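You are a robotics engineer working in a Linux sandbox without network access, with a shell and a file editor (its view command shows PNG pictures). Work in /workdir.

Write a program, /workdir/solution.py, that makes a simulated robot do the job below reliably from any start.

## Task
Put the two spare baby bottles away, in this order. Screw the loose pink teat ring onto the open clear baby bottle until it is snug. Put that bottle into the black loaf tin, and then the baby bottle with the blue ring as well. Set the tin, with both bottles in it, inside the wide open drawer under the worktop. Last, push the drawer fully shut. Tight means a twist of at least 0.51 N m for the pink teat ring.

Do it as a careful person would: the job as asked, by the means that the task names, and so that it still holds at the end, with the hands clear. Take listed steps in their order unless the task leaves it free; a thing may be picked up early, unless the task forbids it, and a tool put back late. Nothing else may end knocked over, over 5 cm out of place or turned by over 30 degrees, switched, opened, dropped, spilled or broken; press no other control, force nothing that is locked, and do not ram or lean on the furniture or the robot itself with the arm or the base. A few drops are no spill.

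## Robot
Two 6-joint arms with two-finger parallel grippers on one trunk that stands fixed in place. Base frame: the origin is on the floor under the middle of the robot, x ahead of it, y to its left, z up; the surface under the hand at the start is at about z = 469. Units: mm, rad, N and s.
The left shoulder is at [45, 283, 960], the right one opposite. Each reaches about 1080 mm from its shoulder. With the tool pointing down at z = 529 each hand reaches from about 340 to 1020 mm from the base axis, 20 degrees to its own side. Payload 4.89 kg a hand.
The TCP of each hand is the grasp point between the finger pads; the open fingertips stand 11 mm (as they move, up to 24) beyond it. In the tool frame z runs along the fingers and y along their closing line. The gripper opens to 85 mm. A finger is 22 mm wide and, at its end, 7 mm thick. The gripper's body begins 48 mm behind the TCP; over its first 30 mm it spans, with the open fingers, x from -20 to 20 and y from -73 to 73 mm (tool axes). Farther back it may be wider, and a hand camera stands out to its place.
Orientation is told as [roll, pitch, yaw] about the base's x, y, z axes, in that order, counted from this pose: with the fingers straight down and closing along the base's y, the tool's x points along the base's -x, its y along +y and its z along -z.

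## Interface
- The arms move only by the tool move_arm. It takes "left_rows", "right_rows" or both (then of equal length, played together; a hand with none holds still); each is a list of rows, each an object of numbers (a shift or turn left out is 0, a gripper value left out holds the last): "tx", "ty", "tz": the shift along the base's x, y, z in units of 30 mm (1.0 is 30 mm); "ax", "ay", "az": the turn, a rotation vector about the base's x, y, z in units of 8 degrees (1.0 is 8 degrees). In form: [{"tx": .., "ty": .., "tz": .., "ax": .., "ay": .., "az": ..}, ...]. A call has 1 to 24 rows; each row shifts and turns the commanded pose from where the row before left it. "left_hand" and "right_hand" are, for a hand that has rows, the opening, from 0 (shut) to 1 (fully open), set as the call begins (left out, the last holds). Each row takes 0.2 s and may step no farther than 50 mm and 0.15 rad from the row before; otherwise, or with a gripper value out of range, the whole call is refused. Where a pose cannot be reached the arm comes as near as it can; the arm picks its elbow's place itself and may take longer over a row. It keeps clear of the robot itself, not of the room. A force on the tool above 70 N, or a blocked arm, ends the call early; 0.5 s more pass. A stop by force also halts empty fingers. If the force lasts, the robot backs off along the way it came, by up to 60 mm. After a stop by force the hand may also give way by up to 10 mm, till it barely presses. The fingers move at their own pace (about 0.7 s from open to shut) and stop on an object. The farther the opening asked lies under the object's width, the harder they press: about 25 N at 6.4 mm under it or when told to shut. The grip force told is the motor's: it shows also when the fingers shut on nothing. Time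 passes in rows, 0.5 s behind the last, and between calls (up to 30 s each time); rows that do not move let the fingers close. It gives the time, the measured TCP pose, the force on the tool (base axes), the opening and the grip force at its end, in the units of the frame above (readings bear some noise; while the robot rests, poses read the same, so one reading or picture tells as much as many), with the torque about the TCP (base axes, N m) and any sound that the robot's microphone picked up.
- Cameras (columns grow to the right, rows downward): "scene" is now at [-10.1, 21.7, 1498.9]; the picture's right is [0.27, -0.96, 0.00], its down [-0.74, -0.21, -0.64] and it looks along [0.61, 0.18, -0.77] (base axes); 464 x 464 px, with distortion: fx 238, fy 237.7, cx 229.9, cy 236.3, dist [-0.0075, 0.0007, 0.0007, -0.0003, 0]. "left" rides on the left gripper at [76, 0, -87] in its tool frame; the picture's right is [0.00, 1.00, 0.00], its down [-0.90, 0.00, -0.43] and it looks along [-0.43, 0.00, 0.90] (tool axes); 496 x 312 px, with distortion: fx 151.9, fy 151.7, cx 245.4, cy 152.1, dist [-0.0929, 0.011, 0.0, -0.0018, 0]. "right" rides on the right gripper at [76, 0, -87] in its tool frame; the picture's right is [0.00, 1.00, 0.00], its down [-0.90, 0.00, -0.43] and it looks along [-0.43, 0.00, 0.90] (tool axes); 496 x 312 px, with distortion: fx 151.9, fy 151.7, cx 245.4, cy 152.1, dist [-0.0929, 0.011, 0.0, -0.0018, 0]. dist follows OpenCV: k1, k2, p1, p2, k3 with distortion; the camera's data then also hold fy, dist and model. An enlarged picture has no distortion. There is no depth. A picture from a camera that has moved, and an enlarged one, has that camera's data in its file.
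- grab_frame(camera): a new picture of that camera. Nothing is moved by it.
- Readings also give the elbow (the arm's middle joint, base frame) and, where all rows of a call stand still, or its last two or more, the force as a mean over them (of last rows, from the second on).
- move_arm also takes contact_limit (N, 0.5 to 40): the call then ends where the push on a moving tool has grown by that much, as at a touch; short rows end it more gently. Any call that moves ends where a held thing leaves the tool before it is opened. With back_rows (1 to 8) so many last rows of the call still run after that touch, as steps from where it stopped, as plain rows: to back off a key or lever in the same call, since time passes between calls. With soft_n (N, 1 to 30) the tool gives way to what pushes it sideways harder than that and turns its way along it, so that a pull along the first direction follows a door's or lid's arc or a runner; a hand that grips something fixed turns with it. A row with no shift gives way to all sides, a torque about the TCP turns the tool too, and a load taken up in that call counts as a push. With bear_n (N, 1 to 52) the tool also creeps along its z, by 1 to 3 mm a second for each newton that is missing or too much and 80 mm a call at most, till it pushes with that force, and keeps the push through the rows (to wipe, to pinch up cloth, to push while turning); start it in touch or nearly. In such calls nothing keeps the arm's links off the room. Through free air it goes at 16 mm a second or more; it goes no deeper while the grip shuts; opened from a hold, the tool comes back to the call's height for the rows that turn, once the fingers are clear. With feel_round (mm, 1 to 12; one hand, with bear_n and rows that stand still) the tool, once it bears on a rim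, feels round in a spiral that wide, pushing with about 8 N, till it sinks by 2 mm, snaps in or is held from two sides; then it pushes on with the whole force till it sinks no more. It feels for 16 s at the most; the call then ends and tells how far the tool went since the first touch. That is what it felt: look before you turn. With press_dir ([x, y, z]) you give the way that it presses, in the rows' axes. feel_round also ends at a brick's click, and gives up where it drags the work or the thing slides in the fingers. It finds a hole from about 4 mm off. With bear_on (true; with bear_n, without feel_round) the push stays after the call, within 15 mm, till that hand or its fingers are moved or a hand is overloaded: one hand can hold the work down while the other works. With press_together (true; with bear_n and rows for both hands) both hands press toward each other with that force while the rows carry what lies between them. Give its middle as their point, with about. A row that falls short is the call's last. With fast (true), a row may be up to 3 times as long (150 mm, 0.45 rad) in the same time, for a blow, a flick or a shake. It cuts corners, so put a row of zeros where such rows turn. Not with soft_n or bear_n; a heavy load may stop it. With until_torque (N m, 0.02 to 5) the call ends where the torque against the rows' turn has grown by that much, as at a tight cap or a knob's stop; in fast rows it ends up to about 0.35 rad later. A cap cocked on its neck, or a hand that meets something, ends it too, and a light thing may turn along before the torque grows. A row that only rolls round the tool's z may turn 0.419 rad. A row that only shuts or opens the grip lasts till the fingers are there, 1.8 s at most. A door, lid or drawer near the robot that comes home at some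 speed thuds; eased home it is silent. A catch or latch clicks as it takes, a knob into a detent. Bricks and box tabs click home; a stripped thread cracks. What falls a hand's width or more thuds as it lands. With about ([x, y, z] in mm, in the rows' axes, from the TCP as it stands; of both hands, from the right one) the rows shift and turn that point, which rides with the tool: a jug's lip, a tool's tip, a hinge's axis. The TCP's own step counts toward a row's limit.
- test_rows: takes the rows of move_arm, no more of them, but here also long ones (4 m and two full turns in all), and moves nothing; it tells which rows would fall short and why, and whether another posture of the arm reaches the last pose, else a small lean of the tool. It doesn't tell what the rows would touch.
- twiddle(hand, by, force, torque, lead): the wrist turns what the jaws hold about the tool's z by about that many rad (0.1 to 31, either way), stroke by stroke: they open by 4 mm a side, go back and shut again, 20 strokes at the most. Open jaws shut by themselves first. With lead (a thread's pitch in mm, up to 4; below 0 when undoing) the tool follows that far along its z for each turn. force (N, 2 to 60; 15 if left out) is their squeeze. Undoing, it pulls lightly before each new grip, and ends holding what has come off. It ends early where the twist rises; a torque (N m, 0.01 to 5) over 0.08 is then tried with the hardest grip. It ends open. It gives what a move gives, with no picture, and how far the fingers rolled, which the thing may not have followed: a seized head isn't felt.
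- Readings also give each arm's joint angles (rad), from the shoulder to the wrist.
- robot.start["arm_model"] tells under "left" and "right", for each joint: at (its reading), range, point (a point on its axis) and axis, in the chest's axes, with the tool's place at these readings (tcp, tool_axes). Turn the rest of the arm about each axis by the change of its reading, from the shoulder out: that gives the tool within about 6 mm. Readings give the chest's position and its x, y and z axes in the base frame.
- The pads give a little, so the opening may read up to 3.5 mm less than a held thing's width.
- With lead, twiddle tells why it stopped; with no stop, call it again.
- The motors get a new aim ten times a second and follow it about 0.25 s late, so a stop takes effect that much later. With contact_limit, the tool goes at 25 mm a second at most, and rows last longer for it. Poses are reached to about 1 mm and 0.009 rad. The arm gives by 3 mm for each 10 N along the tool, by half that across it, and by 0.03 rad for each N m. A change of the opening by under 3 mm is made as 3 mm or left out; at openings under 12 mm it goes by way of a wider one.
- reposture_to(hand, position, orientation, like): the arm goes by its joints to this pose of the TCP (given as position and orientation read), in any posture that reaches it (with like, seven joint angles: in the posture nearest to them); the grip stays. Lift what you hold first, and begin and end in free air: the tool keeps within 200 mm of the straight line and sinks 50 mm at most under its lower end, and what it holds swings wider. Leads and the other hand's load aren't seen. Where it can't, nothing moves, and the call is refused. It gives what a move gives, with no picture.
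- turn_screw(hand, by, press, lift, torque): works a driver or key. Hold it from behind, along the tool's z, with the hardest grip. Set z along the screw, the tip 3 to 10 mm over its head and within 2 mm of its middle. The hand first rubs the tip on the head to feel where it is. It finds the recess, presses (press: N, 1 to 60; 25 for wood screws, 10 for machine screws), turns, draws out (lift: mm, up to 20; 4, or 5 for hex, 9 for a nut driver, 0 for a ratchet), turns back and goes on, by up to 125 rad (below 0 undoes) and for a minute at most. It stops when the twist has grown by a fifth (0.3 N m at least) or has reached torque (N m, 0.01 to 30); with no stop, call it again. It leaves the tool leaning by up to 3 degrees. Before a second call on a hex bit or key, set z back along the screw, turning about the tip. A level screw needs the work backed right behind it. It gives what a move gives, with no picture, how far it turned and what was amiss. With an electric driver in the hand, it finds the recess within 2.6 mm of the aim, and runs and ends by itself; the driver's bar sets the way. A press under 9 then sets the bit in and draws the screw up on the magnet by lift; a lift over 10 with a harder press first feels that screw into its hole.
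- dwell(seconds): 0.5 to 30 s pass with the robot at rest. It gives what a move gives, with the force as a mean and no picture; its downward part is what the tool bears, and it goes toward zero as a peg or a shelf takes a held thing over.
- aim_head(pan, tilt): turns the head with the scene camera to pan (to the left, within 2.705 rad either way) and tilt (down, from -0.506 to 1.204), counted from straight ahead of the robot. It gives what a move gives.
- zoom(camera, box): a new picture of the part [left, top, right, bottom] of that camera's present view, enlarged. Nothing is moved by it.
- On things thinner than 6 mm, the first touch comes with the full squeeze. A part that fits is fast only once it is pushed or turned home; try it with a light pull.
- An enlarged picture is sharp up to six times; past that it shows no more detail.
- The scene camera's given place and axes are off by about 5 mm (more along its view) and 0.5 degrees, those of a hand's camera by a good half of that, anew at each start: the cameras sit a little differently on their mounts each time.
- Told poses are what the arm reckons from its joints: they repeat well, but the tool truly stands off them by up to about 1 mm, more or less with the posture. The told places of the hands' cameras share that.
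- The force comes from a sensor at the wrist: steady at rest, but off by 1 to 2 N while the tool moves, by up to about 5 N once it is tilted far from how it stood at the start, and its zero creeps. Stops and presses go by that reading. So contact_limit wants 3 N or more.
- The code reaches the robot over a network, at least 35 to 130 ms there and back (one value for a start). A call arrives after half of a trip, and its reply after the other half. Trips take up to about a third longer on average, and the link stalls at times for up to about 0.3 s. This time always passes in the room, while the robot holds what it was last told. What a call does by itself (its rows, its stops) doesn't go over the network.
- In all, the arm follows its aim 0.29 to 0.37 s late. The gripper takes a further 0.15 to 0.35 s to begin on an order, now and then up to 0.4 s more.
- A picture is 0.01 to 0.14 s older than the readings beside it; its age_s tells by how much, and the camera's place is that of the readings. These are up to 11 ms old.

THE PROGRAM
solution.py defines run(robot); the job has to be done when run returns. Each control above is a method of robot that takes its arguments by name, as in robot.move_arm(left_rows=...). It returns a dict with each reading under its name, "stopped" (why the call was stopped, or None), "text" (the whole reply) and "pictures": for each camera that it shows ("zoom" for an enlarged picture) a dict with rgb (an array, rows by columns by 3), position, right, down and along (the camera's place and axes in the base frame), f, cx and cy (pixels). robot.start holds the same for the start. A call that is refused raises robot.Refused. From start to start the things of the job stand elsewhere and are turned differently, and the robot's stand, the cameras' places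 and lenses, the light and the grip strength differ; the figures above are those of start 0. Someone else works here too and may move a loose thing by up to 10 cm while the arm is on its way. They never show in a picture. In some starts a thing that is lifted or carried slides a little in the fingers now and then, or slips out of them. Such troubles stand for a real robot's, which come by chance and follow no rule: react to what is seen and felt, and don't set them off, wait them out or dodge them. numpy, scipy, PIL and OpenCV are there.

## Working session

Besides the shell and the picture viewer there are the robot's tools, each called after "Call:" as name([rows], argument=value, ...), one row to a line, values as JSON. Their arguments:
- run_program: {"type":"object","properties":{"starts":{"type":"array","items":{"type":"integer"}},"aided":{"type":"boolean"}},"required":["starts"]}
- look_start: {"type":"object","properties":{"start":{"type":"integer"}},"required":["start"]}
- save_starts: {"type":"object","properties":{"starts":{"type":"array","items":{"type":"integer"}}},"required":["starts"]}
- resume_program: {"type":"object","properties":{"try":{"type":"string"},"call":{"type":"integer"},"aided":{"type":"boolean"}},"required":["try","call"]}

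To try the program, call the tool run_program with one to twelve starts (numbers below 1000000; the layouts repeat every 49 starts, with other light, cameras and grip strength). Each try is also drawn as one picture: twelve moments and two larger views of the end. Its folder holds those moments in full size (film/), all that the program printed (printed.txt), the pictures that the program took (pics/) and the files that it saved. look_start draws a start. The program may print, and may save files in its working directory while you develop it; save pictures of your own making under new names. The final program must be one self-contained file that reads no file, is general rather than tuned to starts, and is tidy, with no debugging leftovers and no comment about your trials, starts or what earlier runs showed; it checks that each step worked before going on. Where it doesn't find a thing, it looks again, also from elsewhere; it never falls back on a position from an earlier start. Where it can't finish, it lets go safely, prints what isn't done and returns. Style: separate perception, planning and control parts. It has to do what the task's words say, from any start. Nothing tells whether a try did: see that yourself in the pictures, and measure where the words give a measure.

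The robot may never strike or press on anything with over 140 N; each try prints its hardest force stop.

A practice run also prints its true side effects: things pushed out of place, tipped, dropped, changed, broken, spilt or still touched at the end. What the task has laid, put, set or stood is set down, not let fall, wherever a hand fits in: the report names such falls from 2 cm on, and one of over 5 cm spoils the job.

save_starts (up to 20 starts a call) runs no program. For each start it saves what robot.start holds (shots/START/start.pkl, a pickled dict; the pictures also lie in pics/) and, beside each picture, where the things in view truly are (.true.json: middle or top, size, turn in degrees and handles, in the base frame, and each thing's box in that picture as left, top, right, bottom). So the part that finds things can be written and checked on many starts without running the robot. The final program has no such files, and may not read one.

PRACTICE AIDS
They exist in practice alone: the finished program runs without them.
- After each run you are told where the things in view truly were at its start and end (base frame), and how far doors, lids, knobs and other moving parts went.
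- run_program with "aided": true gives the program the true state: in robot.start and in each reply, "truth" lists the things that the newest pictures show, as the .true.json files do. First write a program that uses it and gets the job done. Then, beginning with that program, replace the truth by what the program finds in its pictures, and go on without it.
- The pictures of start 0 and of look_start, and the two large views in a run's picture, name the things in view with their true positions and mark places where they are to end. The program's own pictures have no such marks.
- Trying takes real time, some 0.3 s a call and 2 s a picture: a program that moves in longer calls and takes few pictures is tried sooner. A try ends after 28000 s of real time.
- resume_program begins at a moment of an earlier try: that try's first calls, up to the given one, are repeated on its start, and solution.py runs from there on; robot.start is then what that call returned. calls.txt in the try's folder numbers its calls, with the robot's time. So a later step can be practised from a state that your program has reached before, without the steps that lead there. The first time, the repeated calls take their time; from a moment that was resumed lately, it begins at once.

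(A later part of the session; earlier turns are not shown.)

Call:
run_program(starts=[103,115,116,121,130,138,119,99,101,102], aided=true)

```text
start 103: the program ran to its end; ended at 383 s after 189 calls; force stops 0; side effects: none; picture: runs/019_start103/film.png
truly, at the start (base frame, mm): pink baby bottle middle [883.0, -496.0, 966.0], turned 168.0 degrees; loaf tin top [642.0, -478.0, 914.0], turned -57.0 degrees; chilled milk bottle middle [354.0, -715.0, 966.0], turned -124.0 degrees; loaf tin middle [642.0, -478.0, 945.0], turned -57.0 degrees; wide middle drawer inside top [544.0, -7.0, 469.0], turned -135.0 degrees; wide middle drawer middle [497.0, 40.0, 519.0], slid to 420.0 (shut 0.0, open 420.0); blue teat ring middle [354.0, -715.0, 1037.0], turned -124.0 degrees
truly, at the end (base frame, mm): pink baby bottle middle [825.0, -315.0, 529.0], turned 147.0 degrees; chilled milk bottle middle [766.0, -206.0, 529.0], turned -127.0 degrees; loaf tin middle [798.0, -260.0, 504.0], turned -60.0 degrees; wide middle drawer middle [794.0, -257.0, 519.0], slid to -0.0 (shut 0.0, open 420.0); cereal bowl middle [769.0, -627.0, 1436.0], turned -158.0 degrees; cereal bowl middle [769.0, -627.0, 1461.0], turned -114.0 degrees
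truly, parts that move: wide middle drawer slides from 0 (shut) to 420 (open) mm: 420 at the start, -0 to 420 on the way, -0 at the end; wide top drawer slides from 0 (shut) to 420 (open) mm: 0 at the start, 0 to 0 on the way, 0 at the end
Done.
clock 383 cpu 39 pics 61

start 115: the program ran to its end; ended at 479 s after 226 calls; force stops 0; side effects: none; picture: runs/019_start115/film.png
truly, at the start (base frame, mm): pink baby bottle middle [848.0, -797.0, 966.0], turned 172.0 degrees; loaf tin top [727.0, -868.0, 914.0], turned 133.0 degrees; chilled milk bottle middle [442.0, -658.0, 966.0], turned 104.0 degrees; loaf tin middle [727.0, -868.0, 945.0], turned 133.0 degrees; wide middle drawer inside top [474.0, -290.0, 469.0], turned -135.0 degrees; wide middle drawer middle [426.0, -242.0, 519.0], slid to 420.0 (shut 0.0, open 420.0); blue teat ring middle [442.0, -658.0, 1037.0], turned 104.0 degrees
truly, at the end (base frame, mm): pink baby bottle middle [862.0, -500.0, 529.0], turned -146.0 degrees; chilled milk bottle middle [760.0, -438.0, 529.0], turned 152.0 degrees; loaf tin middle [810.0, -466.0, 504.0], turned 150.0 degrees; wide middle drawer middle [724.0, -539.0, 519.0], slid to -0.0 (shut 0.0, open 420.0); banana middle [875.0, -546.0, 1087.0]; banana middle [840.0, -573.0, 956.0]; wire fruit stand middle [902.0, -527.0, 1106.0], turned -135.0 degrees
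truly, parts that move: wide middle drawer slides from 0 (shut) to 420 (open) mm: 420 at the start, -0 to 420 on the way, -0 at the end; wide top drawer slides from 0 (shut) to 420 (open) mm: 0 at the start, 0 to 0 on the way, 0 at the end; steriliser start button slides from 0 (shut) to 3 (open) mm: -0 at the start, -0 to -0 on the way, -0 at the end
Setback: the open bottle is not where it was
Done.
clock 479 cpu 60 pics 74

start 116: the program ran to its end; ended at 379 s after 191 calls; force stops 0; side effects: none; picture: runs/019_start116/film.png
truly, at the start (base frame, mm): pink baby bottle middle [885.0, -442.0, 966.0], turned -164.0 degrees; loaf tin top [583.0, -353.0, 914.0], turned 60.0 degrees; chilled milk bottle middle [538.0, -744.0, 966.0], turned 113.0 degrees; loaf tin middle [583.0, -353.0, 945.0], turned 60.0 degrees; wide middle drawer inside top [544.0, -7.0, 469.0], turned -135.0 degrees; wide middle drawer middle [497.0, 40.0, 519.0], slid to 420.0 (shut 0.0, open 420.0); blue teat ring middle [538.0, -744.0, 1037.0], turned 113.0 degrees; pink teat ring middle [750.0, -127.0, 935.0], turned -135.0 degrees
truly, at the end (base frame, mm): pink baby bottle middle [878.0, -254.0, 529.0], turned -157.0 degrees; chilled milk bottle middle [789.0, -340.0, 529.0], turned 98.0 degrees; loaf tin middle [837.0, -298.0, 504.0], turned 45.0 degrees; wide middle drawer middle [794.0, -257.0, 519.0], slid to -0.0 (shut 0.0, open 420.0); cereal bowl middle [769.0, -627.0, 1436.0], turned -158.0 degrees; cereal bowl middle [769.0, -627.0, 1461.0], turned -114.0 degrees
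truly, parts that move: wide middle drawer slides from 0 (shut) to 420 (open) mm: 420 at the start, -0 to 420 on the way, -0 at the end; wide top drawer slides from 0 (shut) to 420 (open) mm: 0 at the start, 0 to 0 on the way, 0 at the end
Done.
clock 378 cpu 37 pics 61

start 121: the program ran to its end; ended at 386 s after 192 calls; force stops 0; side effects: none; picture: runs/019_start121/film.png
truly, at the start (base frame, mm): pink baby bottle middle [728.0, -545.0, 966.0], turned 31.0 degrees; loaf tin top [644.0, -859.0, 914.0], turned 90.0 degrees; chilled milk bottle middle [339.0, -967.0, 966.0], turned -102.0 degrees; loaf tin middle [644.0, -859.0, 945.0], turned 90.0 degrees; wide middle drawer inside top [509.0, -325.0, 469.0], turned -135.0 degrees; wide middle drawer middle [462.0, -278.0, 519.0], slid to 420.0 (shut 0.0, open 420.0); pink teat ring middle [714.0, -445.0, 935.0], turned -135.0 degrees; banana middle [910.0, -581.0, 1087.0]
truly, at the end (base frame, mm): pink baby bottle middle [869.0, -560.0, 529.0], turned 76.0 degrees; chilled milk bottle middle [749.0, -526.0, 529.0], turned -27.0 degrees; loaf tin middle [811.0, -544.0, 504.0], turned 165.0 degrees; wide middle drawer middle [759.0, -575.0, 519.0], slid to -0.0 (shut 0.0, open 420.0)
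truly, parts that move: wide middle drawer slides from 0 (shut) to 420 (open) mm: 420 at the start, -0 to 420 on the way, -0 at the end; wide top drawer slides from 0 (shut) to 420 (open) mm: 0 at the start, 0 to 0 on the way, 0 at the end
Done.
clock 386 cpu 45 pics 61

start 130: the program ran to its end; ended at 396 s after 191 calls; force stops 0; side effects: none; picture: runs/019_start130/film.png
truly, at the start (base frame, mm): pink baby bottle middle [629.0, -503.0, 966.0], turned 5.0 degrees; loaf tin top [529.0, -752.0, 914.0], turned 28.0 degrees; chilled milk bottle middle [316.0, -831.0, 966.0], turned 121.0 degrees; loaf tin middle [529.0, -752.0, 945.0], turned 28.0 degrees; wide middle drawer inside top [474.0, -290.0, 469.0], turned -135.0 degrees; wide middle drawer middle [426.0, -242.0, 519.0], slid to 420.0 (shut 0.0, open 420.0); pink teat ring middle [679.0, -410.0, 935.0], turned -135.0 degrees; banana middle [875.0, -546.0, 1087.0]; banana middle [840.0, -573.0, 956.0]; wire fruit stand middle [902.0, -527.0, 1106.0], turned -135.0 degrees; wide top drawer middle [735.0, -551.0, 764.0], slid to 0.0 (shut 0.0, open 420.0)
truly, at the end (base frame, mm): pink baby bottle middle [795.0, -564.0, 529.0], turned -46.0 degrees; chilled milk bottle middle [672.0, -532.0, 529.0], turned 78.0 degrees; loaf tin middle [733.0, -551.0, 504.0], turned -15.0 degrees; wide middle drawer middle [724.0, -539.0, 519.0], slid to -0.0 (shut 0.0, open 420.0); banana middle [875.0, -546.0, 1087.0]; banana middle [840.0, -573.0, 956.0]; wire fruit stand middle [902.0, -527.0, 1106.0], turned -135.0 degrees
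truly, parts that move: wide middle drawer slides from 0 (shut) to 420 (open) mm: 420 at the start, -0 to 420 on the way, -0 at the end; wide top drawer slides from 0 (shut) to 420 (open) mm: 0 at the start, 0 to 0 on the way, 0 at the end; steriliser start button slides from 0 (shut) to 3 (open) mm: -0 at the start, -0 to -0 on the way, -0 at the end
Done.
clock 396 cpu 47 pics 61

start 138: the program ran to its end; ended at 1906 s after 725 calls; force stops 0; side effects: loaf tin was dropped, not set down; loaf tin was let fall 34 cm into its place; picture: runs/019_start138/film.png
truly, at the start (base frame, mm): pink baby bottle middle [712.0, -365.0, 966.0], turned 63.0 degrees; loaf tin top [817.0, -561.0, 914.0], turned 179.0 degrees; chilled milk bottle middle [637.0, -737.0, 966.0], turned 48.0 degrees; loaf tin middle [817.0, -561.0, 945.0], turned 179.0 degrees; wide middle drawer inside top [544.0, -7.0, 469.0], turned -135.0 degrees; wide middle drawer middle [497.0, 40.0, 519.0], slid to 420.0 (shut 0.0, open 420.0); blue teat ring middle [637.0, -737.0, 1037.0], turned 48.0 degrees; pink teat ring middle [750.0, -127.0, 935.0], turned -135.0 degrees
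truly, at the end (base frame, mm): pink baby bottle middle [591.0, 112.0, 498.0], turned -121.0 degrees; loaf tin top [474.0, 17.0, 473.0], turned 124.0 degrees; chilled milk bottle middle [502.0, -191.0, 498.0], turned 46.0 degrees; loaf tin middle [474.0, 17.0, 504.0], turned 124.0 degrees; wide middle drawer inside top [544.0, -7.0, 469.0], turned -135.0 degrees; wide middle drawer middle [497.0, 40.0, 519.0], slid to 420.0 (shut 0.0, open 420.0); cereal bowl middle [769.0, -627.0, 1436.0], turned -158.0 degrees; cereal bowl middle [769.0, -627.0, 1461.0], turned -114.0 degrees
truly, parts that move: wide middle drawer slides from 0 (shut) to 420 (open) mm: 420 at the start, 420 to 420 on the way, 420 at the end; wide top drawer slides from 0 (shut) to 420 (open) mm: 0 at the start, 0 to 0 on the way, -0 at the end; steriliser lid turns from 0 (shut) to 88 (open) degrees: -0 at the start, -0 to -0 on the way, -0 at the end; steriliser start button slides from 0 (shut) to 3 (open) mm: -0 at the start, -0 to -0 on the way, -0 at the end; feed size dial turns from 0 (shut) to 180 (open) degrees: 0 at the start, 0 to 0 on the way, 0 at the end; formula maker start button slides from 0 (shut) to 3 (open) mm: -0 at the start, -0 to -0 on the way, -0 at the end; baby top drawer slides from 0 (shut) to 420 (open) mm: 0 at the start, 0 to 0 on the way, 0 at the end; bottle warmer button slides from 0 (shut) to 3 (open) mm: -0 at the start, -0 to -0 on the way, -0 at the end
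Setback: the open bottle is not where it was
Setback: the loaf tin slipped out of the fingers
Setback: not found: blue bottle, pink bottle
Setback: not found: blue bottle
Setback: not found: blue bottle
Setback: not found: blue bottle
Setback: no hand can bring the pink bottle to the tin
Setback: no hand can bring the pink bottle to the tin
Setback: no hand can bring the pink bottle to the tin
Setback: not found: blue bottle, pink bottle
Setback: not found: blue bottle
Setback: not found: blue bottle
Setback: not found: blue bottle, pink bottle
Setback: not found: blue bottle
Not done: put the pink bottle into the tin; put the blue bottle into the tin; push the drawer shut
clock 1906 cpu 313 pics 207

start 119: the program ran to its end; ended at 2298 s after 849 calls; force stops 0; side effects: loaf tin was dropped, not set down; loaf tin was let fall 44 cm into its place; picture: runs/019_start119/film.png
truly, at the start (base frame, mm): pink baby bottle middle [1038.0, 75.0, 966.0], turned 78.0 degrees; loaf tin top [1032.0, -116.0, 914.0], turned -158.0 degrees; chilled milk bottle middle [827.0, -313.0, 966.0], turned 113.0 degrees; loaf tin middle [1032.0, -116.0, 945.0], turned -158.0 degrees; wide middle drawer inside top [590.0, 130.0, 469.0], turned -90.0 degrees; wide middle drawer middle [523.0, 130.0, 519.0], slid to 420.0 (shut 0.0, open 420.0)
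truly, at the end (base frame, mm): pink baby bottle middle [613.0, 158.0, 498.0], turned -149.0 degrees; loaf tin top [692.0, -151.0, 473.0], turned -132.0 degrees; chilled milk bottle middle [524.0, 197.0, 498.0], turned -8.0 degrees; loaf tin middle [692.0, -151.0, 504.0], turned -132.0 degrees; wide middle drawer inside top [590.0, 130.0, 469.0], turned -90.0 degrees; wide middle drawer middle [523.0, 130.0, 519.0], slid to 419.9 (shut 0.0, open 420.0)
truly, parts that move: wide middle drawer slides from 0 (shut) to 420 (open) mm: 420 at the start, 419.9 to 420 on the way, 419.9 at the end; steriliser start button slides from 0 (shut) to 3 (open) mm: -0 at the start, -0 to -0 on the way, -0 at the end; steriliser lid turns from 0 (shut) to 88 (open) degrees: -0 at the start, -0 to -0 on the way, -0 at the end; wide top drawer slides from 0 (shut) to 420 (open) mm: 0 at the start, 0 to 0 on the way, 0 at the end
Setback: the open bottle is not where it was
Setback: the loaf tin met something on its way down
Setback: not found: blue bottle, pink bottle
Setback: not found: blue bottle, pink bottle
Setback: not found: blue bottle, pink bottle
Setback: not found: blue bottle, pink bottle
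Setback: not found: blue bottle, pink bottle
Setback: not found: blue bottle, pink bottle
Setback: not found: blue bottle, pink bottle
Setback: not found: blue bottle, pink bottle
Setback: not found: blue bottle, pink bottle
Setback: not found: blue bottle, pink bottle
Setback: not found: blue bottle, pink bottle
Setback: not found: blue bottle, pink bottle
Not done: put the pink bottle into the tin; put the blue bottle into the tin; push the drawer shut
clock 2298 cpu 356 pics 248

start 99: the program ran to its end; ended at 431 s after 198 calls; force stops 0; side effects: none; picture: runs/019_start99/film.png
truly, at the start (base frame, mm): pink baby bottle middle [793.0, -214.0, 966.0], turned -69.0 degrees; chilled milk bottle middle [1105.0, -436.0, 966.0], turned 23.0 degrees; loaf tin middle [954.0, -318.0, 945.0], turned -107.0 degrees; wide middle drawer inside top [540.0, 30.0, 469.0], turned -90.0 degrees; wide middle drawer middle [473.0, 30.0, 519.0], slid to 420.0 (shut 0.0, open 420.0)
truly, at the end (base frame, mm): pink baby bottle middle [963.0, 43.0, 529.0], turned -138.0 degrees; chilled milk bottle middle [843.0, 3.0, 529.0], turned -34.0 degrees; loaf tin middle [904.0, 26.0, 504.0], turned -164.0 degrees; wide middle drawer middle [893.0, 30.0, 519.0], slid to -0.0 (shut 0.0, open 420.0)
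truly, parts that move: wide middle drawer slides from 0 (shut) to 420 (open) mm: 420 at the start, -0 to 420 on the way, -0 at the end; wide top drawer slides from 0 (shut) to 420 (open) mm: 0 at the start, 0 to 0 on the way, 0 at the end
Done.
clock 431 cpu 58 pics 61

start 101: the program ran to its end; ended at 522 s after 239 calls; force stops 0; side effects: none; picture: runs/019_start101/film.png
truly, at the start (base frame, mm): pink baby bottle middle [774.0, 170.0, 966.0], turned -162.0 degrees; loaf tin top [980.0, -90.0, 914.0], turned 13.0 degrees; chilled milk bottle middle [883.0, -300.0, 966.0], turned -66.0 degrees; loaf tin middle [980.0, -90.0, 945.0], turned 13.0 degrees; wide middle drawer inside top [540.0, 230.0, 469.0], turned -90.0 degrees; wide middle drawer middle [473.0, 230.0, 519.0], slid to 420.0 (shut 0.0, open 420.0); pink teat ring middle [770.0, 290.0, 935.0], turned -90.0 degrees
truly, at the end (base frame, mm): pink baby bottle middle [961.0, 229.0, 529.0], turned -133.0 degrees; chilled milk bottle middle [837.0, 227.0, 529.0], turned -33.0 degrees; loaf tin middle [898.0, 230.0, 504.0], turned 0.0 degrees; wide middle drawer middle [893.0, 230.0, 519.0], slid to -0.0 (shut 0.0, open 420.0)
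truly, parts that move: wide middle drawer slides from 0 (shut) to 420 (open) mm: 420 at the start, -0 to 420 on the way, -0 at the end; feed size dial turns from 0 (shut) to 180 (open) degrees: 0 at the start, 0 to 0 on the way, 0 at the end; bottle warmer button slides from 0 (shut) to 3 (open) mm: -0 at the start, -0 to -0 on the way, -0 at the end; formula maker start button slides from 0 (shut) to 3 (open) mm: -0 at the start, -0 to -0 on the way, -0 at the end; baby top drawer slides from 0 (shut) to 420 (open) mm: 0 at the start, 0 to 0 on the way, 0 at the end; wide top drawer slides from 0 (shut) to 420 (open) mm: 0 at the start, 0 to 0 on the way, 0 at the end
Setback: the fingers closed to 75 mm, not on the open bottle
Done.
clock 522 cpu 60 pics 74

start 102: the program ran to its end; ended at 445 s after 224 calls; force stops 0; side effects: none; picture: runs/019_start102/film.png
truly, at the start (base frame, mm): pink baby bottle middle [722.0, 115.0, 966.0], turned -157.0 degrees; chilled milk bottle middle [762.0, -270.0, 966.0], turned -21.0 degrees; loaf tin middle [1055.0, -127.0, 945.0], turned 138.0 degrees; wide middle drawer inside top [540.0, 230.0, 469.0], turned -90.0 degrees; wide middle drawer middle [473.0, 230.0, 519.0], slid to 420.0 (shut 0.0, open 420.0); pink teat ring middle [770.0, 290.0, 935.0], turned -90.0 degrees; blue teat ring middle [762.0, -270.0, 1037.0], turned -22.0 degrees
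truly, at the end (base frame, mm): pink baby bottle middle [966.0, 231.0, 529.0], turned -84.0 degrees; chilled milk bottle middle [841.0, 231.0, 529.0], turned 36.0 degrees; loaf tin middle [905.0, 227.0, 504.0], turned 180.0 degrees; wide middle drawer middle [893.0, 230.0, 519.0], slid to -0.0 (shut 0.0, open 420.0)
truly, parts that move: wide middle drawer slides from 0 (shut) to 420 (open) mm: 420 at the start, -0 to 420 on the way, -0 at the end; wide top drawer slides from 0 (shut) to 420 (open) mm: 0 at the start, 0 to 0 on the way, 0 at the end
Setback: the fingers closed to 0 mm, not on the loaf tin
Done.
clock 445 cpu 39 pics 70
```

```bash
cd /workdir; for s in 138 119; do echo == $s; grep -n "take .* loaf tin" runs/019_start$s/log.txt | head; awk '/take .* loaf tin/{c++} c>=1' runs/019_start$s/log.txt | cut -c1-230 | head -42; done
```

```text
== 138
33: 242.1 take right loaf tin p61 slack 0.0
53: 365.0 take right loaf tin p68 slack 0.0
 242.1 take right loaf tin p61 slack 0.0
 248.5 inspect p42 right loaf tin q0.44 s1.00 shift 3.8 err 5.6 dz 0 yaw 1.0
 251.3 inspect p44 right loaf tin q0.46 s0.87 shift 5.9 err 8.1 dz 0 yaw 0.6
 259.4 took 9.9 mm 26 N
 266.9 move_arm right [685.1, -430.1, 978.2] [-0.4, -0.5, 1.0] 10.5 25.2 ["stopped in row 6 (right hand): the force on the tool changed by as much as was asked; the commanded pose now lies on the row's lin"]
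 272.1 inspect p47 right loaf tin q0.47 s0.88 shift 8.8 err 6.6 dz 0 yaw -0.2
 277.1 take right pink bottle p45 slack 0.0
 286.9 inspect p50 right pink bottle q0.54 s1.00 shift 1.9 err 3.2 dz 0
 289.6 inspect p52 right pink bottle q0.54 s1.00 shift 0.8 err 4.0 dz 0
 296.7 took 51.9 mm 26 N
 302.5 inspect p55 right loaf tin q0.53 s0.30 shift 5.8 err 2.7 dz 0 yaw 1.6
 313.1 move_arm right [745.3, -495.9, 1030.4] [-1.1, -1.8, 2.1] 51.9 24.9 ["stopped in row 10 (right hand): the force on the tool changed by as much as was asked; the commanded pose now lies on the row's li"]
 318.3 inspect p57 right pink bottle q0.54 s1.00 shift 0.4 err 3.9 dz 0
 323.0 take right blue bottle p45 slack 0.0
 327.4 inspect p60 right blue bottle q0.58 s1.00 shift 7.5 err 4.4 dz 0
 329.9 inspect p62 right blue bottle q0.58 s1.00 shift 0.2 err 4.6 dz 0
 338.6 took 51.9 mm 26 N
 344.4 inspect p65 right loaf tin q0.52 s0.53 shift 11.4 err 5.9 dz 0 yaw 0.3
 355.1 move_arm right [628.9, -485.0, 1030.1] [-1.0, -0.7, 2.2] 51.9 25.8 ["stopped in row 9 (right hand): the force on the tool changed by as much as was asked; the commanded pose now lies on the row's lin"]
 360.3 inspect p67 right blue bottle q0.58 s1.00 shift 0.6 err 4.0 dz 0
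 365.0 take right loaf tin p68 slack 0.0
 368.2 inspect p70 right loaf tin q0.45 s0.72 shift 3.4 err 6.2 dz 0 yaw 0.1
 371.2 inspect p72 right loaf tin q0.45 s0.66 shift 6.0 err 8.8 dz 0 yaw -0.5
 379.9 took 9.9 mm 26 N
 387.1 move_arm right [494.5, 61.5, 988.8] [-0.2, -0.4, -3.3] 3.9 23.1 ['heard: thud, thud, thud, thud']
 387.1 SETBACK the loaf tin slipped out of the fingers
 388.5 move_arm right [494.5, 61.4, 988.9] [-0.5, -0.1, 0.4] 39.9 0.1 ['heard: thud']
 439.5 search 5 pics 7s: loaf tin q0.25 s3.0 err 522.3 dz 441 yaw 9.8 BIG; loaf tin q0.53 s2.9 err 4.5 dz 0 yaw 0.8; blue bottle q0.30 s1.0 err 1320.0 dz 451 TILT 91 BIG; pink bottle q0.43 s1.0 err 1489.9 dz 443 TILT 91 BIG
 491.4 search 9 pics 11s: loaf tin q0.25 s4.1 err 522.5 dz 441 yaw 9.8 BIG; loaf tin q0.56 s4.9 err 4.0 dz 0 yaw 0.9; blue bottle q0.22 s1.0 err 708.1 dz 451 TILT 91 BIG; blue bottle q0.22 s5.0 err 63.7 dz 10 TILT 91 BIG; pink bot
 542.6 search 13 pics 16s: loaf tin q0.23 s6.1 err 522.4 dz 441 yaw 10.2 BIG; loaf tin q0.57 s6.9 err 3.9 dz 0 yaw 0.9; blue bottle q0.20 s1.8 err 734.8 dz 451 TILT 91 BIG; blue bottle q0.23 s7.0 err 63.9 dz 10 TILT 91 BIG; pink b
 542.6 SETBACK not found: blue bottle, pink bottle
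 601.1 search 5 pics 7s: loaf tin q0.23 s3.0 err 523.0 dz 441 yaw 9.6 BIG; loaf tin q0.51 s2.8 err 4.7 dz 0 yaw 0.4; blue bottle q0.30 s2.0 err 735.5 dz 451 TILT 91 BIG; pink bottle q0.44 s1.0 err 1578.2 dz 443 TILT 91 BIG
 648.6 search 9 pics 11s: loaf tin q0.14 s4.9 err 536.4 dz 441 yaw 2.0 BIG; loaf tin q0.55 s4.8 err 4.7 dz 0 yaw 0.7; blue bottle q0.27 s2.2 err 735.3 dz 451 TILT 91 BIG; blue bottle q0.22 s5.0 err 64.5 dz 10 TILT 91 BIG; pink bot
 701.0 search 13 pics 17s: loaf tin q0.21 s6.9 err 521.7 dz 441 yaw 9.2 BIG; loaf tin q0.57 s6.8 err 4.6 dz 0 yaw 0.8; blue bottle q0.18 s3.9 err 734.1 dz 451 TILT 91 BIG; blue bottle q0.23 s7.0 err 64.6 dz 10 TILT 91 BIG; pink bo
 701.0 SETBACK not found: blue bottle
 767.7 search 5 pics 1s: blue bottle q0.33 s1.0 err 1125.9 dz 451 TILT 91 BIG; blue bottle q0.25 s2.0 err 64.8 dz 10 TILT 91 BIG
 824.0 search 9 pics 2s: blue bottle q0.25 s4.0 err 64.6 dz 10 TILT 91 BIG
 871.9 search 13 pics 3s: blue bottle q0.36 s1.0 err 535.7 dz 451 TILT 91 BIG; blue bottle q0.25 s6.0 err 64.4 dz 10 TILT 91 BIG
 871.9 SETBACK not found: blue bottle
 924.0 search 5 pics 1s: blue bottle q0.32 s1.0 err 1128.1 dz 451 TILT 91 BIG; blue bottle q0.24 s2.0 err 97.9 dz 10 TILT 91 BIG
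 979.9 search 9 pics 2s: blue bottle q0.24 s4.0 err 97.8 dz 10 TILT 91 BIG
1027.6 search 13 pics 3s: blue bottle q0.34 s1.0 err 537.9 dz 451 TILT 91 BIG; blue bottle q0.23 s6.0 err 97.7 dz 10 TILT 91 BIG
== 119
34: 277.8 take right loaf tin p68 slack 0.0
54: 409.5 take right loaf tin p68 slack 0.0
 277.8 take right loaf tin p68 slack 0.0
 284.4 inspect p50 right loaf tin q0.48 s1.00 shift 3.9 err 1.3 dz 0 yaw 0.9
 286.9 inspect p52 right loaf tin q0.49 s0.92 shift 2.0 err 1.5 dz 0 yaw 0.0
 295.7 took 10.0 mm 40 N
 304.5 move_arm right [853.1, -63.0, 981.8] [0.2, 0.0, -0.6] 10.5 39.7 ["stopped in row 7 (right hand): the force on the tool changed by as much as was asked; the commanded pose now lies on the row's lin"]
 309.8 inspect p55 right loaf tin q0.55 s0.93 shift 3.0 err 2.7 dz 0 yaw -0.2
 316.7 take right pink bottle p45 slack 0.0
 323.1 inspect p58 right pink bottle q0.54 s1.00 shift 0.4 err 1.2 dz -0
 325.7 inspect p60 right pink bottle q0.55 s1.00 shift 0.5 err 0.7 dz -0
 334.9 took 51.2 mm 40 N
 341.1 inspect p63 right loaf tin q0.45 s0.44 shift 4.1 err 2.5 dz 0 yaw -0.5
 352.3 move_arm right [1015.3, -143.5, 1030.0] [-0.2, 0.8, -1.7] 51.2 39.4 ["stopped in row 11 (right hand): the force on the tool changed by as much as was asked; the commanded pose now lies on the row's li"]
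 357.4 inspect p65 right pink bottle q0.53 s1.00 shift 0.3 err 1.1 dz 0
 364.3 take right blue bottle p60 slack 0.0
 369.8 inspect p68 right blue bottle q0.59 s1.00 shift 1.1 err 0.3 dz 0
 371.8 inspect p70 right blue bottle q0.58 s1.00 shift 0.0 err 0.3 dz 0
 380.9 took 52.0 mm 40 N
 386.8 inspect p73 right loaf tin q0.59 s0.64 shift 2.1 err 2.4 dz 0 yaw -0.1
 397.8 move_arm right [900.4, -90.4, 1032.4] [-0.3, 1.0, -1.0] 52.0 39.6 ["stopped in row 10 (right hand): the force on the tool changed by as much as was asked; the commanded pose now lies on the row's li"]
 402.9 inspect p75 right blue bottle q0.57 s1.00 shift 1.1 err 0.0 dz 0
 409.5 take right loaf tin p68 slack 0.0
 414.4 inspect p78 right loaf tin q0.39 s0.68 shift 0.5 err 2.6 dz 0 yaw -0.1
 417.3 inspect p80 right loaf tin q0.42 s0.70 shift 0.4 err 2.5 dz 0 yaw 0.1
 424.3 took 10.0 mm 40 N
 437.8 move_arm right [531.1, 69.9, 575.7] [-0.2, 0.5, -2.1] 10.0 39.3 ["stopped in row 8 (right hand): the force on the tool changed by as much as was asked; the commanded pose now lies on the row's lin"]
 439.7 SETBACK the loaf tin met something on its way down
 451.8 move_arm right [731.7, -31.7, 978.8] [-0.7, 0.4, -0.2] 0.0 31.8 ['heard: thud, thud, thud, thud', 'stopped in row 10 (right hand): the held thing left the tool; the commanded pose is now the measured one']
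 451.8 SETBACK stopped in row 10 (right hand): the held thing left the tool; the commanded pose is now the measured one
 451.8 SETBACK the loaf tin slipped out of the fingers
 504.5 search 5 pics 7s: loaf tin q0.17 s3.0 err 490.9 dz 441 yaw -48.5 BIG; loaf tin q0.45 s3.2 err 1.2 dz 0 yaw -0.1; blue bottle q0.23 s1.0 err 583.8 dz 455 TILT 91 BIG; blue bottle q0.25 s2.0 err 44.3 dz 14 TILT 91 BIG; pink b
 554.7 search 9 pics 11s: loaf tin q0.31 s2.4 err 861.4 dz 441 yaw -9.7 BIG; loaf tin q0.46 s5.3 err 1.8 dz 0 yaw 0.0; blue bottle q0.18 s4.0 err 576.0 dz 455 TILT 91 BIG; blue bottle q0.25 s4.0 err 44.3 dz 14 TILT 91 BIG; pink bo
 607.4 search 13 pics 19s: loaf tin q0.28 s4.2 err 861.8 dz 441 yaw -9.4 BIG; loaf tin q0.47 s7.4 err 2.1 dz 0 yaw 0.4; blue bottle q0.07 s0.1 err 1429.7 dz 455 TILT 91 BIG; blue bottle q0.25 s6.0 err 44.3 dz 14 TILT 91 BIG; pink 
 607.4 SETBACK not found: blue bottle, pink bottle
 670.8 search 5 pics 6s: loaf tin q0.21 s0.8 err 994.0 dz 441 yaw 28.5 BIG; loaf tin q0.44 s3.3 err 1.3 dz 0 yaw 0.2; blue bottle q0.18 s3.0 err 568.1 dz 455 TILT 91 BIG; blue bottle q0.25 s2.0 err 44.3 dz 14 TILT 91 BIG; pink bot
 720.8 search 9 pics 11s: loaf tin q0.25 s1.1 err 1032.9 dz 441 yaw 19.8 BIG; loaf tin q0.43 s5.7 err 1.6 dz 0 yaw -0.1; blue bottle q0.20 s1.0 err 763.2 dz 455 TILT 91 BIG; blue bottle q0.25 s4.0 err 44.1 dz 14 TILT 91 BIG; pink 
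 773.5 search 13 pics 16s: loaf tin q0.28 s3.8 err 859.1 dz 441 yaw -9.6 BIG; loaf tin q0.46 s7.6 err 1.8 dz 0 yaw -0.1; blue bottle q0.18 s1.1 err 618.7 dz 455 TILT 91 BIG; blue bottle q0.25 s6.0 err 44.1 dz 14 TILT 91 BIG; pink 
 773.5 SETBACK not found: blue bottle, pink bottle
 834.9 search 5 pics 2s: blue bottle q0.17 s3.0 err 567.3 dz 455 TILT 91 BIG; blue bottle q0.25 s2.0 err 43.8 dz 14 TILT 91 BIG; pink bottle q0.22 s1.0 err 679.3 dz 455 TILT 91 BIG; pink bottle q0.20 s2.2 err 51.8 dz 14 TILT 91 BI
 880.7 search 9 pics 3s: blue bottle q0.27 s0.4 err 511.1 dz 455 TILT 91 BIG; blue bottle q0.26 s4.0 err 43.9 dz 14 TILT 91 BIG; pink bottle q0.22 s1.0 err 679.3 dz 455 TILT 91 BIG; pink bottle q0.20 s4.2 err 52.0 dz 14 TILT 91 BI
 925.8 search 13 pics 5s: blue bottle q0.18 s1.0 err 614.1 dz 455 TILT 91 BIG; blue bottle q0.26 s6.0 err 43.9 dz 14 TILT 91 BIG; pink bottle q0.16 s2.8 err 688.4 dz 455 TILT 91 BIG; pink bottle q0.21 s6.2 err 51.8 dz 14 TILT 91 B
 925.8 SETBACK not found: blue bottle, pink bottle
 975.6 search 5 pics 2s: blue bottle q0.17 s3.0 err 568.1 dz 455 TILT 91 BIG; blue bottle q0.26 s2.0 err 44.5 dz 14 TILT 91 BIG; pink bottle q0.25 s1.0 err 675.6 dz 455 TILT 91 BIG
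```

```bash
cd /workdir; ls runs/019_start138 | head -20; ls runs/019_start138/film | head -30; grep -h "took" runs/019_*/log.txt | awk '{print $3,$5}' | tr '\n' ';'
```

```text
calls.txt
clutter007.pkl
clutter011.pkl
clutter086.pkl
clutter100.pkl
clutter114.pkl
clutter129.pkl
clutter135.pkl
clutter151.pkl
clutter165.pkl
clutter179.pkl
clutter193.pkl
clutter207.pkl
film
film.png
log.txt
p001_first.pkl
p002_first.pkl
p003_first.pkl
p004_first.pkl
00_0s.png
01_56s.png
02_127s.png
03_235s.png
04_365s.png
05_561s.png
06_847s.png
07_1028s.png
08_1152s.png
09_1349s.png
10_1661s.png
11_1906s.png
59.7 38;52.0 38;10.0 38;50.8 38;52.0 37;10.0 38;59.9 24;52.2 25;10.0 25;52.2 24;51.4 24;10.0 25;60.1 25;59.6 25;51.9 24;50.8 25;51.9 24;9.9 25;59.5 37;58.3 38;52.1 37;9.9 37;51.5 38;50.8 37;9.9 37;59.2 30;58.8 30;52.0 31;52.0 31;52.0 31;9.9 31;59.5 40;58.8 40;59.5 40;52.0 40;10.0 40;51.2 40;52.0 40;10.0 40;59.2 42;58.9 42;52.0 43;52.0 43;51.6 42;10.0 43;59.2 31;58.8 30;51.9 31;50.8 31;51.9 31;9.9 32;57.9 26;59.7 26;51.9 26;9.9 26;51.9 26;51.9 26;9.9 26;57.6 27;59.2 27;52.0 27;51.6 26;51.2 27;10.0 27;
```

```bash
cd /workdir; ls runs/019_start119/film; grep -n "" runs/019_start119/calls.txt | awk -F'[ :]+' '1' | cut -c1-150 | sed -n '195,225p'; echo; sed -n '165,185p' runs/019_start138/calls.txt | cut -c1-150; for s in 103 115 116 121 130 138 119 99 101 102; do echo "$s $(head -1 runs/019_start$s/log.txt | cut -c1-200)"; done
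```

```text
00_0s.png
01_55s.png
02_158s.png
03_271s.png
04_517s.png
05_792s.png
06_983s.png
07_1194s.png
08_1530s.png
09_1800s.png
10_2164s.png
11_2298s.png
195:195 375.1 s move_arm
196:196 376.2 s move_arm
197:197 377.7 s move_arm
198:198 379.9 s move_arm
199:199 380.9 s move_arm
200:200 381.0 s zoom
201:201 383.3 s move_arm
202:202 386.8 s move_arm
203:203 386.9 s zoom
204:204 387.2 s zoom
205:205 388.9 s move_arm
206:206 390.4 s move_arm
207:207 395.3 s move_arm
208:208 397.8 s move_arm
209:209 399.3 s move_arm
210:210 400.4 s move_arm
211:211 402.9 s move_arm
212:212 403.0 s zoom
213:213 403.5 s zoom
214:214 405.0 s move_arm
215:215 409.5 s move_arm
216:216 409.6 s zoom
217:217 414.4 s move_arm
218:218 414.4 s zoom
219:219 414.9 s zoom
220:220 417.3 s move_arm
221:221 417.4 s zoom
222:222 417.8 s zoom
223:223 420.6 s move_arm
224:224 421.7 s move_arm
225:225 423.2 s move_arm

165 327.4 s move_arm
166 327.5 s zoom
167 327.8 s zoom
168 329.9 s move_arm
169 329.9 s zoom
170 330.2 s zoom
171 332.9 s move_arm
172 334.0 s move_arm
173 335.4 s move_arm
174 337.5 s move_arm
175 338.6 s move_arm
176 338.6 s zoom
177 340.8 s move_arm
178 344.4 s move_arm
179 344.5 s zoom
180 344.8 s zoom
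181 346.4 s move_arm
182 347.9 s move_arm
183 352.7 s move_arm
184 355.1 s move_arm
185 356.6 s move_arm
103    3.6 search 3 pics 8s: loaf tin q0.58 s2.4 err 3.9 dz 0 yaw -0.3; blue bottle q0.54 s2.0 err 1.5 dz 0; pink ring q0.53 s1.8 at [233  61 910]; open bottle q0.58 s1.3 err 4.0 dz 0
115    3.4 search 3 pics 4s: loaf tin q0.48 s1.3 err 34.1 dz 0 yaw -1.9 BIG; blue bottle q0.48 s2.5 err 3.8 dz 0; pink ring q0.46 s2.3 at [230  61 910]; open bottle q0.44 s1.5 err 28.6 dz 0 BIG
116    3.3 search 3 pics 6s: loaf tin q0.55 s2.6 err 4.6 dz 0 yaw -0.1; blue bottle q0.49 s2.6 err 2.9 dz 0; pink ring q0.48 s2.0 err 3.2 dz 0; open bottle q0.40 s1.4 err 9.0 dz 0
121    3.3 search 3 pics 5s: loaf tin q0.52 s2.0 err 3.8 dz 0 yaw -0.9; blue bottle q0.27 s1.0 err 732.3 dz 0 BIG; pink ring q0.47 s2.1 err 2.2 dz 0; open bottle q0.52 s2.8 err 4.1 dz 0
130    3.6 search 3 pics 8s: loaf tin q0.45 s1.6 err 6.6 dz 0 yaw -0.8; blue bottle q0.30 s1.0 err 668.7 dz 0 BIG; pink ring q0.45 s2.5 err 1.4 dz 0; open bottle q0.42 s3.0 err 2.5 dz 0
138    3.3 search 3 pics 5s: loaf tin q0.54 s2.0 err 10.4 dz 0 yaw 0.6 BIG; blue bottle q0.49 s1.9 err 3.2 dz 0; pink ring q0.43 s2.4 err 7.6 dz 0; open bottle q0.32 s2.2 err 5.6 dz 0
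119    3.3 search 3 pics 4s: loaf tin q0.49 s0.7 err 4.5 dz 0 yaw 1.6; blue bottle q0.40 s1.0 err 962.4 dz 0 BIG; pink ring q0.47 s2.0 at [230  59 910]; open bottle q0.47 s0.8 err 443.6 dz 0 BIG
99    3.3 search 3 pics 4s: loaf tin q0.62 s1.4 err 4.6 dz 0 yaw 0.2; blue bottle q0.55 s1.0 err 12.3 dz 0 BIG; pink ring q0.48 s2.8 at [231  60 910]; open bottle q0.39 s1.9 err 5.5 dz 0
101    3.5 search 3 pics 8s: loaf tin q0.34 s0.9 err 1063.2 dz 0 yaw -70.2 BIG; blue bottle q0.50 s1.0 err 7.6 dz 0; pink ring q0.48 s2.0 err 4.0 dz 0; open bottle q0.47 s1.9 err 6.2 dz 0
102    3.5 search 3 pics 8s: loaf tin q0.61 s1.0 err 3.1 dz 0 yaw 0.3; blue bottle q0.53 s2.7 err 4.2 dz 0; pink ring q0.49 s2.9 err 1.3 dz 0; open bottle q0.36 s1.5 err 8.7 dz 0
```

```bash
cd /workdir; for s in 103 115 116 121 130 99 101 102; do echo == $s; grep -E "SETBACK|MOVED|BIG|TILT|pinpoint|ring in hand|first touch|two sides|took 10|took 9" runs/019_start$s/log.txt | cut -c1-210; awk '/take .* loaf tin/{c=NR} {l[NR]=$0} END{for(i=c;i<=c+6;i++) if (l[i] ~ /move_arm|inspect/) print "   T", substr(l[i],1,110)}' runs/019_start$s/log.txt; done
```

```text
== 103
 116.7 pinpoint open bottle q0.40 shift 3.0 [ 670.8 -240.7  910. ] err 0.4 dz 0
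 138.6 ring in hand [ 0.3 -0.7  0. ] slid -1.9 err 1.5 dz -0
 313.4 took 9.9 mm 25 N
   T  301.3 inspect p57 right loaf tin q0.39 s0.66 shift 8.0 err 5.9 dz 0 yaw 1.3
   T  304.4 inspect p59 right loaf tin q0.44 s0.67 shift 1.2 err 5.7 dz 0 yaw 0.6
   T  331.8 move_arm right [453.3, 2.0, 531.9] [-0.4, 0.9, -3.5] 9.9 24.7 ["stopped in row 10 (right hand): the for
   T  337.3 inspect p61 right loaf tin q0.39 s0.69 shift 4.2 err 7.2 dz 0 yaw 0.5
   T  370.6 move_arm left [724.6, -18.5, 674.3] [-8.7, 1.8, 0.8] 0.0 19.1 ['heard: click', "stopped in row 9 (left 
== 115
   3.4 search 3 pics 4s: loaf tin q0.48 s1.3 err 34.1 dz 0 yaw -1.9 BIG; blue bottle q0.48 s2.5 err 3.8 dz 0; pink ring q0.46 s2.3 at [230  61 910]; open bottle q0.44 s1.5 err 28.6 dz 0 BIG
  50.9 MOVED p14 right open bottle [ 79. -19.   0.] err 1.6 dz 0
  50.9 SETBACK the open bottle is not where it was
 118.8 inspect p28 left open bottle q0.49 s1.00 shift 3.6 err 10.2 dz 0 BIG
 147.4 pinpoint open bottle q0.37 shift 10.4 [ 774.1 -319.9  910. ] err 0.2 dz 0
 171.6 ring in hand [1.1 0.1 0. ] slid -2.7 err 2.0 dz -0
 194.7 move_arm right [777.6, -317.5, 1037.0] [-7.3, -3.1, 8.0] 52.1 37.1 ['the right tool went since the first touch: [4.4, 2.9, 0.2]']
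 276.7 took 9.9 mm 37 N
 409.2 took 9.9 mm 37 N
   T  396.9 inspect p70 right loaf tin q0.42 s0.71 shift 0.8 err 5.1 dz 0 yaw 1.0
   T  400.1 inspect p72 right loaf tin q0.41 s0.69 shift 1.0 err 5.3 dz 0 yaw -0.1
   T  427.9 move_arm right [488.2, -220.9, 531.4] [0.3, -1.9, -1.2] 9.9 37.7 ["stopped in row 10 (right hand): the 
   T  433.4 inspect p74 right loaf tin q0.36 s0.69 shift 3.3 err 5.7 dz 0 yaw -0.0
   T  467.0 move_arm right [608.9, -346.7, 675.1] [-0.7, 2.3, -1.2] 0.0 30.4 ['heard: click', "stopped in row 9 (ri
== 116
 112.9 pinpoint open bottle q0.32 shift 5.4 [ 387.6 -526.2  910. ] err 0.4 dz 0
 141.8 ring in hand [1.5 0.8 0. ] slid -3.3 err 2.1 dz 0
 152.4 move_arm right [387.2, -526.1, 1037.6] [0.9, -1.5, 1.4] 51.7 30.8 ['the right tool went since the first touch: [1.1, 0.9, -7.7]', 'stopped in row 2 (right hand): it sank and bears again, or is held from 
 311.1 took 9.9 mm 31 N
   T  301.5 inspect p57 right loaf tin q0.46 s0.70 shift 3.0 err 2.9 dz 0 yaw -0.3
   T  304.1 inspect p59 right loaf tin q0.38 s0.70 shift 0.4 err 3.0 dz 0 yaw -0.4
   T  328.1 move_arm right [496.4, 37.1, 531.1] [1.0, -2.0, 0.4] 9.9 30.8 ["stopped in row 11 (right hand): the for
   T  333.4 inspect p61 right loaf tin q0.40 s0.70 shift 4.7 err 4.9 dz 0 yaw -0.4
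   T  366.3 move_arm left [723.4, -19.8, 673.2] [-5.6, 3.0, -1.2] 0.0 25.2 ['heard: click', "stopped in row 9 (left
== 121
   3.3 search 3 pics 5s: loaf tin q0.52 s2.0 err 3.8 dz 0 yaw -0.9; blue bottle q0.27 s1.0 err 732.3 dz 0 BIG; pink ring q0.47 s2.1 err 2.2 dz 0; open bottle q0.52 s2.8 err 4.1 dz 0
 120.5 pinpoint open bottle q0.34 shift 4.7 [ 812.1 -348.7  910. ] err 1.3 dz 0
 142.2 ring in hand [ 0.1  0.3 -0. ] slid -3.0 err 1.8 dz -0
 317.6 took 10.0 mm 43 N
   T  306.0 inspect p57 right loaf tin q0.40 s0.72 shift 1.5 err 3.4 dz 0 yaw -0.0
   T  309.1 inspect p59 right loaf tin q0.47 s0.69 shift 6.4 err 7.4 dz 0 yaw 0.1
   T  337.2 move_arm right [496.0, -301.4, 530.3] [-0.1, -1.1, 1.0] 10.0 42.9 ["stopped in row 10 (right hand): the
   T  342.9 inspect p61 right loaf tin q0.40 s0.68 shift 4.7 err 3.8 dz 0 yaw -0.4
   T  375.0 move_arm right [602.0, -423.4, 675.2] [0.0, 1.0, -1.3] 0.0 34.3 ['heard: click', "stopped in row 9 (rig
== 130
   3.6 search 3 pics 8s: loaf tin q0.45 s1.6 err 6.6 dz 0 yaw -0.8; blue bottle q0.30 s1.0 err 668.7 dz 0 BIG; pink ring q0.45 s2.5 err 1.4 dz 0; open bottle q0.42 s3.0 err 2.5 dz 0
 127.7 pinpoint open bottle q0.42 shift 4.5 [ 795.2 -297.5  910. ] err 0.6 dz 0
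 151.3 ring in hand [0.7 0.6 0. ] slid -2.0 err 1.0 dz -0
 326.9 took 9.9 mm 32 N
   T  316.6 inspect p57 right loaf tin q0.52 s0.77 shift 1.4 err 1.1 dz 0 yaw -0.1
   T  319.4 inspect p59 right loaf tin q0.41 s0.70 shift 1.3 err 2.3 dz 0 yaw 0.0
   T  345.1 move_arm right [448.2, -197.4, 531.2] [0.8, 1.3, -3.8] 9.9 30.2 ["stopped in row 10 (right hand): the f
   T  350.4 inspect p61 right loaf tin q0.45 s0.70 shift 4.0 err 4.1 dz 0 yaw 0.2
   T  381.7 move_arm right [609.3, -344.4, 673.9] [-12.3, 5.8, 0.2] 0.0 24.7 ['heard: click']
== 99
   3.3 search 3 pics 4s: loaf tin q0.62 s1.4 err 4.6 dz 0 yaw 0.2; blue bottle q0.55 s1.0 err 12.3 dz 0 BIG; pink ring q0.48 s2.8 at [231  60 910]; open bottle q0.39 s1.9 err 5.5 dz 0
 137.0 pinpoint open bottle q0.35 shift 4.4 [729.7 -23.4 910. ] err 0.6 dz 0
 160.2 ring in hand [0.4 0.4 0. ] slid -2.2 err 1.9 dz 1
 230.6 MOVED p38 right blue bottle [ 24. -13.   0.] err 23.7 dz 0 BIG
 239.9 MOVED p40 scene blue bottle [-29.  14.   0.] err 12.4 dz 0 BIG
 330.6 took 10.0 mm 27 N
   T  319.5 inspect p57 right loaf tin q0.55 s0.67 shift 5.0 err 3.0 dz 0 yaw -0.2
   T  322.1 inspect p59 right loaf tin q0.46 s0.70 shift 6.6 err 7.2 dz 0 yaw -0.3
   T  350.1 move_arm right [465.6, 83.0, 537.0] [0.1, -1.4, -1.6] 10.0 26.8 ["stopped in row 6 (right hand): the fo
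   T  355.3 inspect p61 right loaf tin q0.48 s0.72 shift 3.0 err 3.2 dz 0 yaw -0.8
   T  418.7 move_arm right [674.2, 25.2, 673.9] [1.4, 2.4, -2.0] 0.0 21.7 ['heard: click', "stopped in row 13 (righ
== 101
   3.5 search 3 pics 8s: loaf tin q0.34 s0.9 err 1063.2 dz 0 yaw -70.2 BIG; blue bottle q0.50 s1.0 err 7.6 dz 0; pink ring q0.48 s2.0 err 4.0 dz 0; open bottle q0.47 s1.9 err 6.2 dz 0
  33.9 search 3 pics 4s: loaf tin q0.52 s2.8 err 4.0 dz 0 yaw -1.1; blue bottle q0.51 s3.0 err 5.4 dz 0; pink ring q0.23 s1.0 err 225.5 dz 0 BIG (stale); open bottle q0.30 s3.0 err 873.9 dz 0 BIG
  59.6 search 5 pics 7s: loaf tin q0.51 s3.9 err 3.0 dz 0 yaw -1.4; blue bottle q0.52 s4.1 err 4.4 dz 0; pink ring q0.23 s1.0 err 225.5 dz 0 BIG (stale); open bottle q0.32 s5.0 err 874.2 dz 0 BIG
  80.5 search 7 pics 9s: loaf tin q0.52 s5.9 err 3.2 dz 0 yaw -0.3; blue bottle q0.53 s6.1 err 4.3 dz 0; pink ring q0.56 s1.0 err 3.1 dz 0 (stale); open bottle q0.31 s7.0 err 873.3 dz 0 BIG
 100.0 inspect p17 right open bottle q0.23 s1.00 shift 5.4 err 875.9 dz 0 BIG
 103.4 inspect p19 right open bottle q0.25 s1.00 shift 4.7 err 873.5 dz 0 BIG
 112.7 SETBACK the fingers closed to 75 mm, not on the open bottle
 176.8 pinpoint open bottle q0.36 shift 6.3 [773.9 171.2 910. ] err 0.2 dz 0
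 199.9 ring in hand [1.4 0.9 0. ] slid -2.9 err 1.0 dz 1
 282.5 took 10.0 mm 38 N
 417.5 took 10.0 mm 38 N
   T  405.8 inspect p70 right loaf tin q0.37 s0.69 shift 2.6 err 4.8 dz 0 yaw 0.4
   T  408.8 inspect p72 right loaf tin q0.41 s0.67 shift 0.7 err 4.7 dz 0 yaw 0.2
   T  436.4 move_arm right [482.8, 168.9, 540.0] [-0.5, 0.5, -0.9] 10.4 38.1 ["stopped in row 6 (right hand): the f
   T  442.0 inspect p74 right loaf tin q0.41 s0.69 shift 0.6 err 5.2 dz 0 yaw 0.4
   T  508.6 move_arm right [673.9, 226.9, 673.2] [-0.8, 2.3, 0.7] 0.0 30.9 ['heard: click', "stopped in row 12 (rig
== 102
  71.4 pinpoint open bottle q0.37 shift 7.2 [722.  114.8 910. ] err 0.3 dz 0
  94.9 ring in hand [ 0.5  0.3 -0. ] slid -2.5 err 1.3 dz 1
 172.3 SETBACK the fingers closed to 0 mm, not on the loaf tin
 216.5 took 10.0 mm 25 N
 341.9 took 10.0 mm 25 N
   T  331.1 inspect p66 right loaf tin q0.56 s0.67 shift 7.0 err 1.7 dz -0 yaw 0.1
   T  333.6 inspect p68 right loaf tin q0.47 s0.69 shift 0.9 err 2.6 dz -0 yaw -0.1
   T  361.7 move_arm right [482.6, 170.1, 531.2] [0.3, 0.4, -1.9] 10.0 24.7 ["stopped in row 11 (right hand): the f
   T  366.6 inspect p70 right loaf tin q0.48 s0.69 shift 3.2 err 2.1 dz 0 yaw -0.7
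   T  431.9 move_arm right [673.6, 227.1, 673.7] [-4.1, -2.0, -2.7] 0.0 20.1 ['heard: click', "stopped in row 10 (r
```

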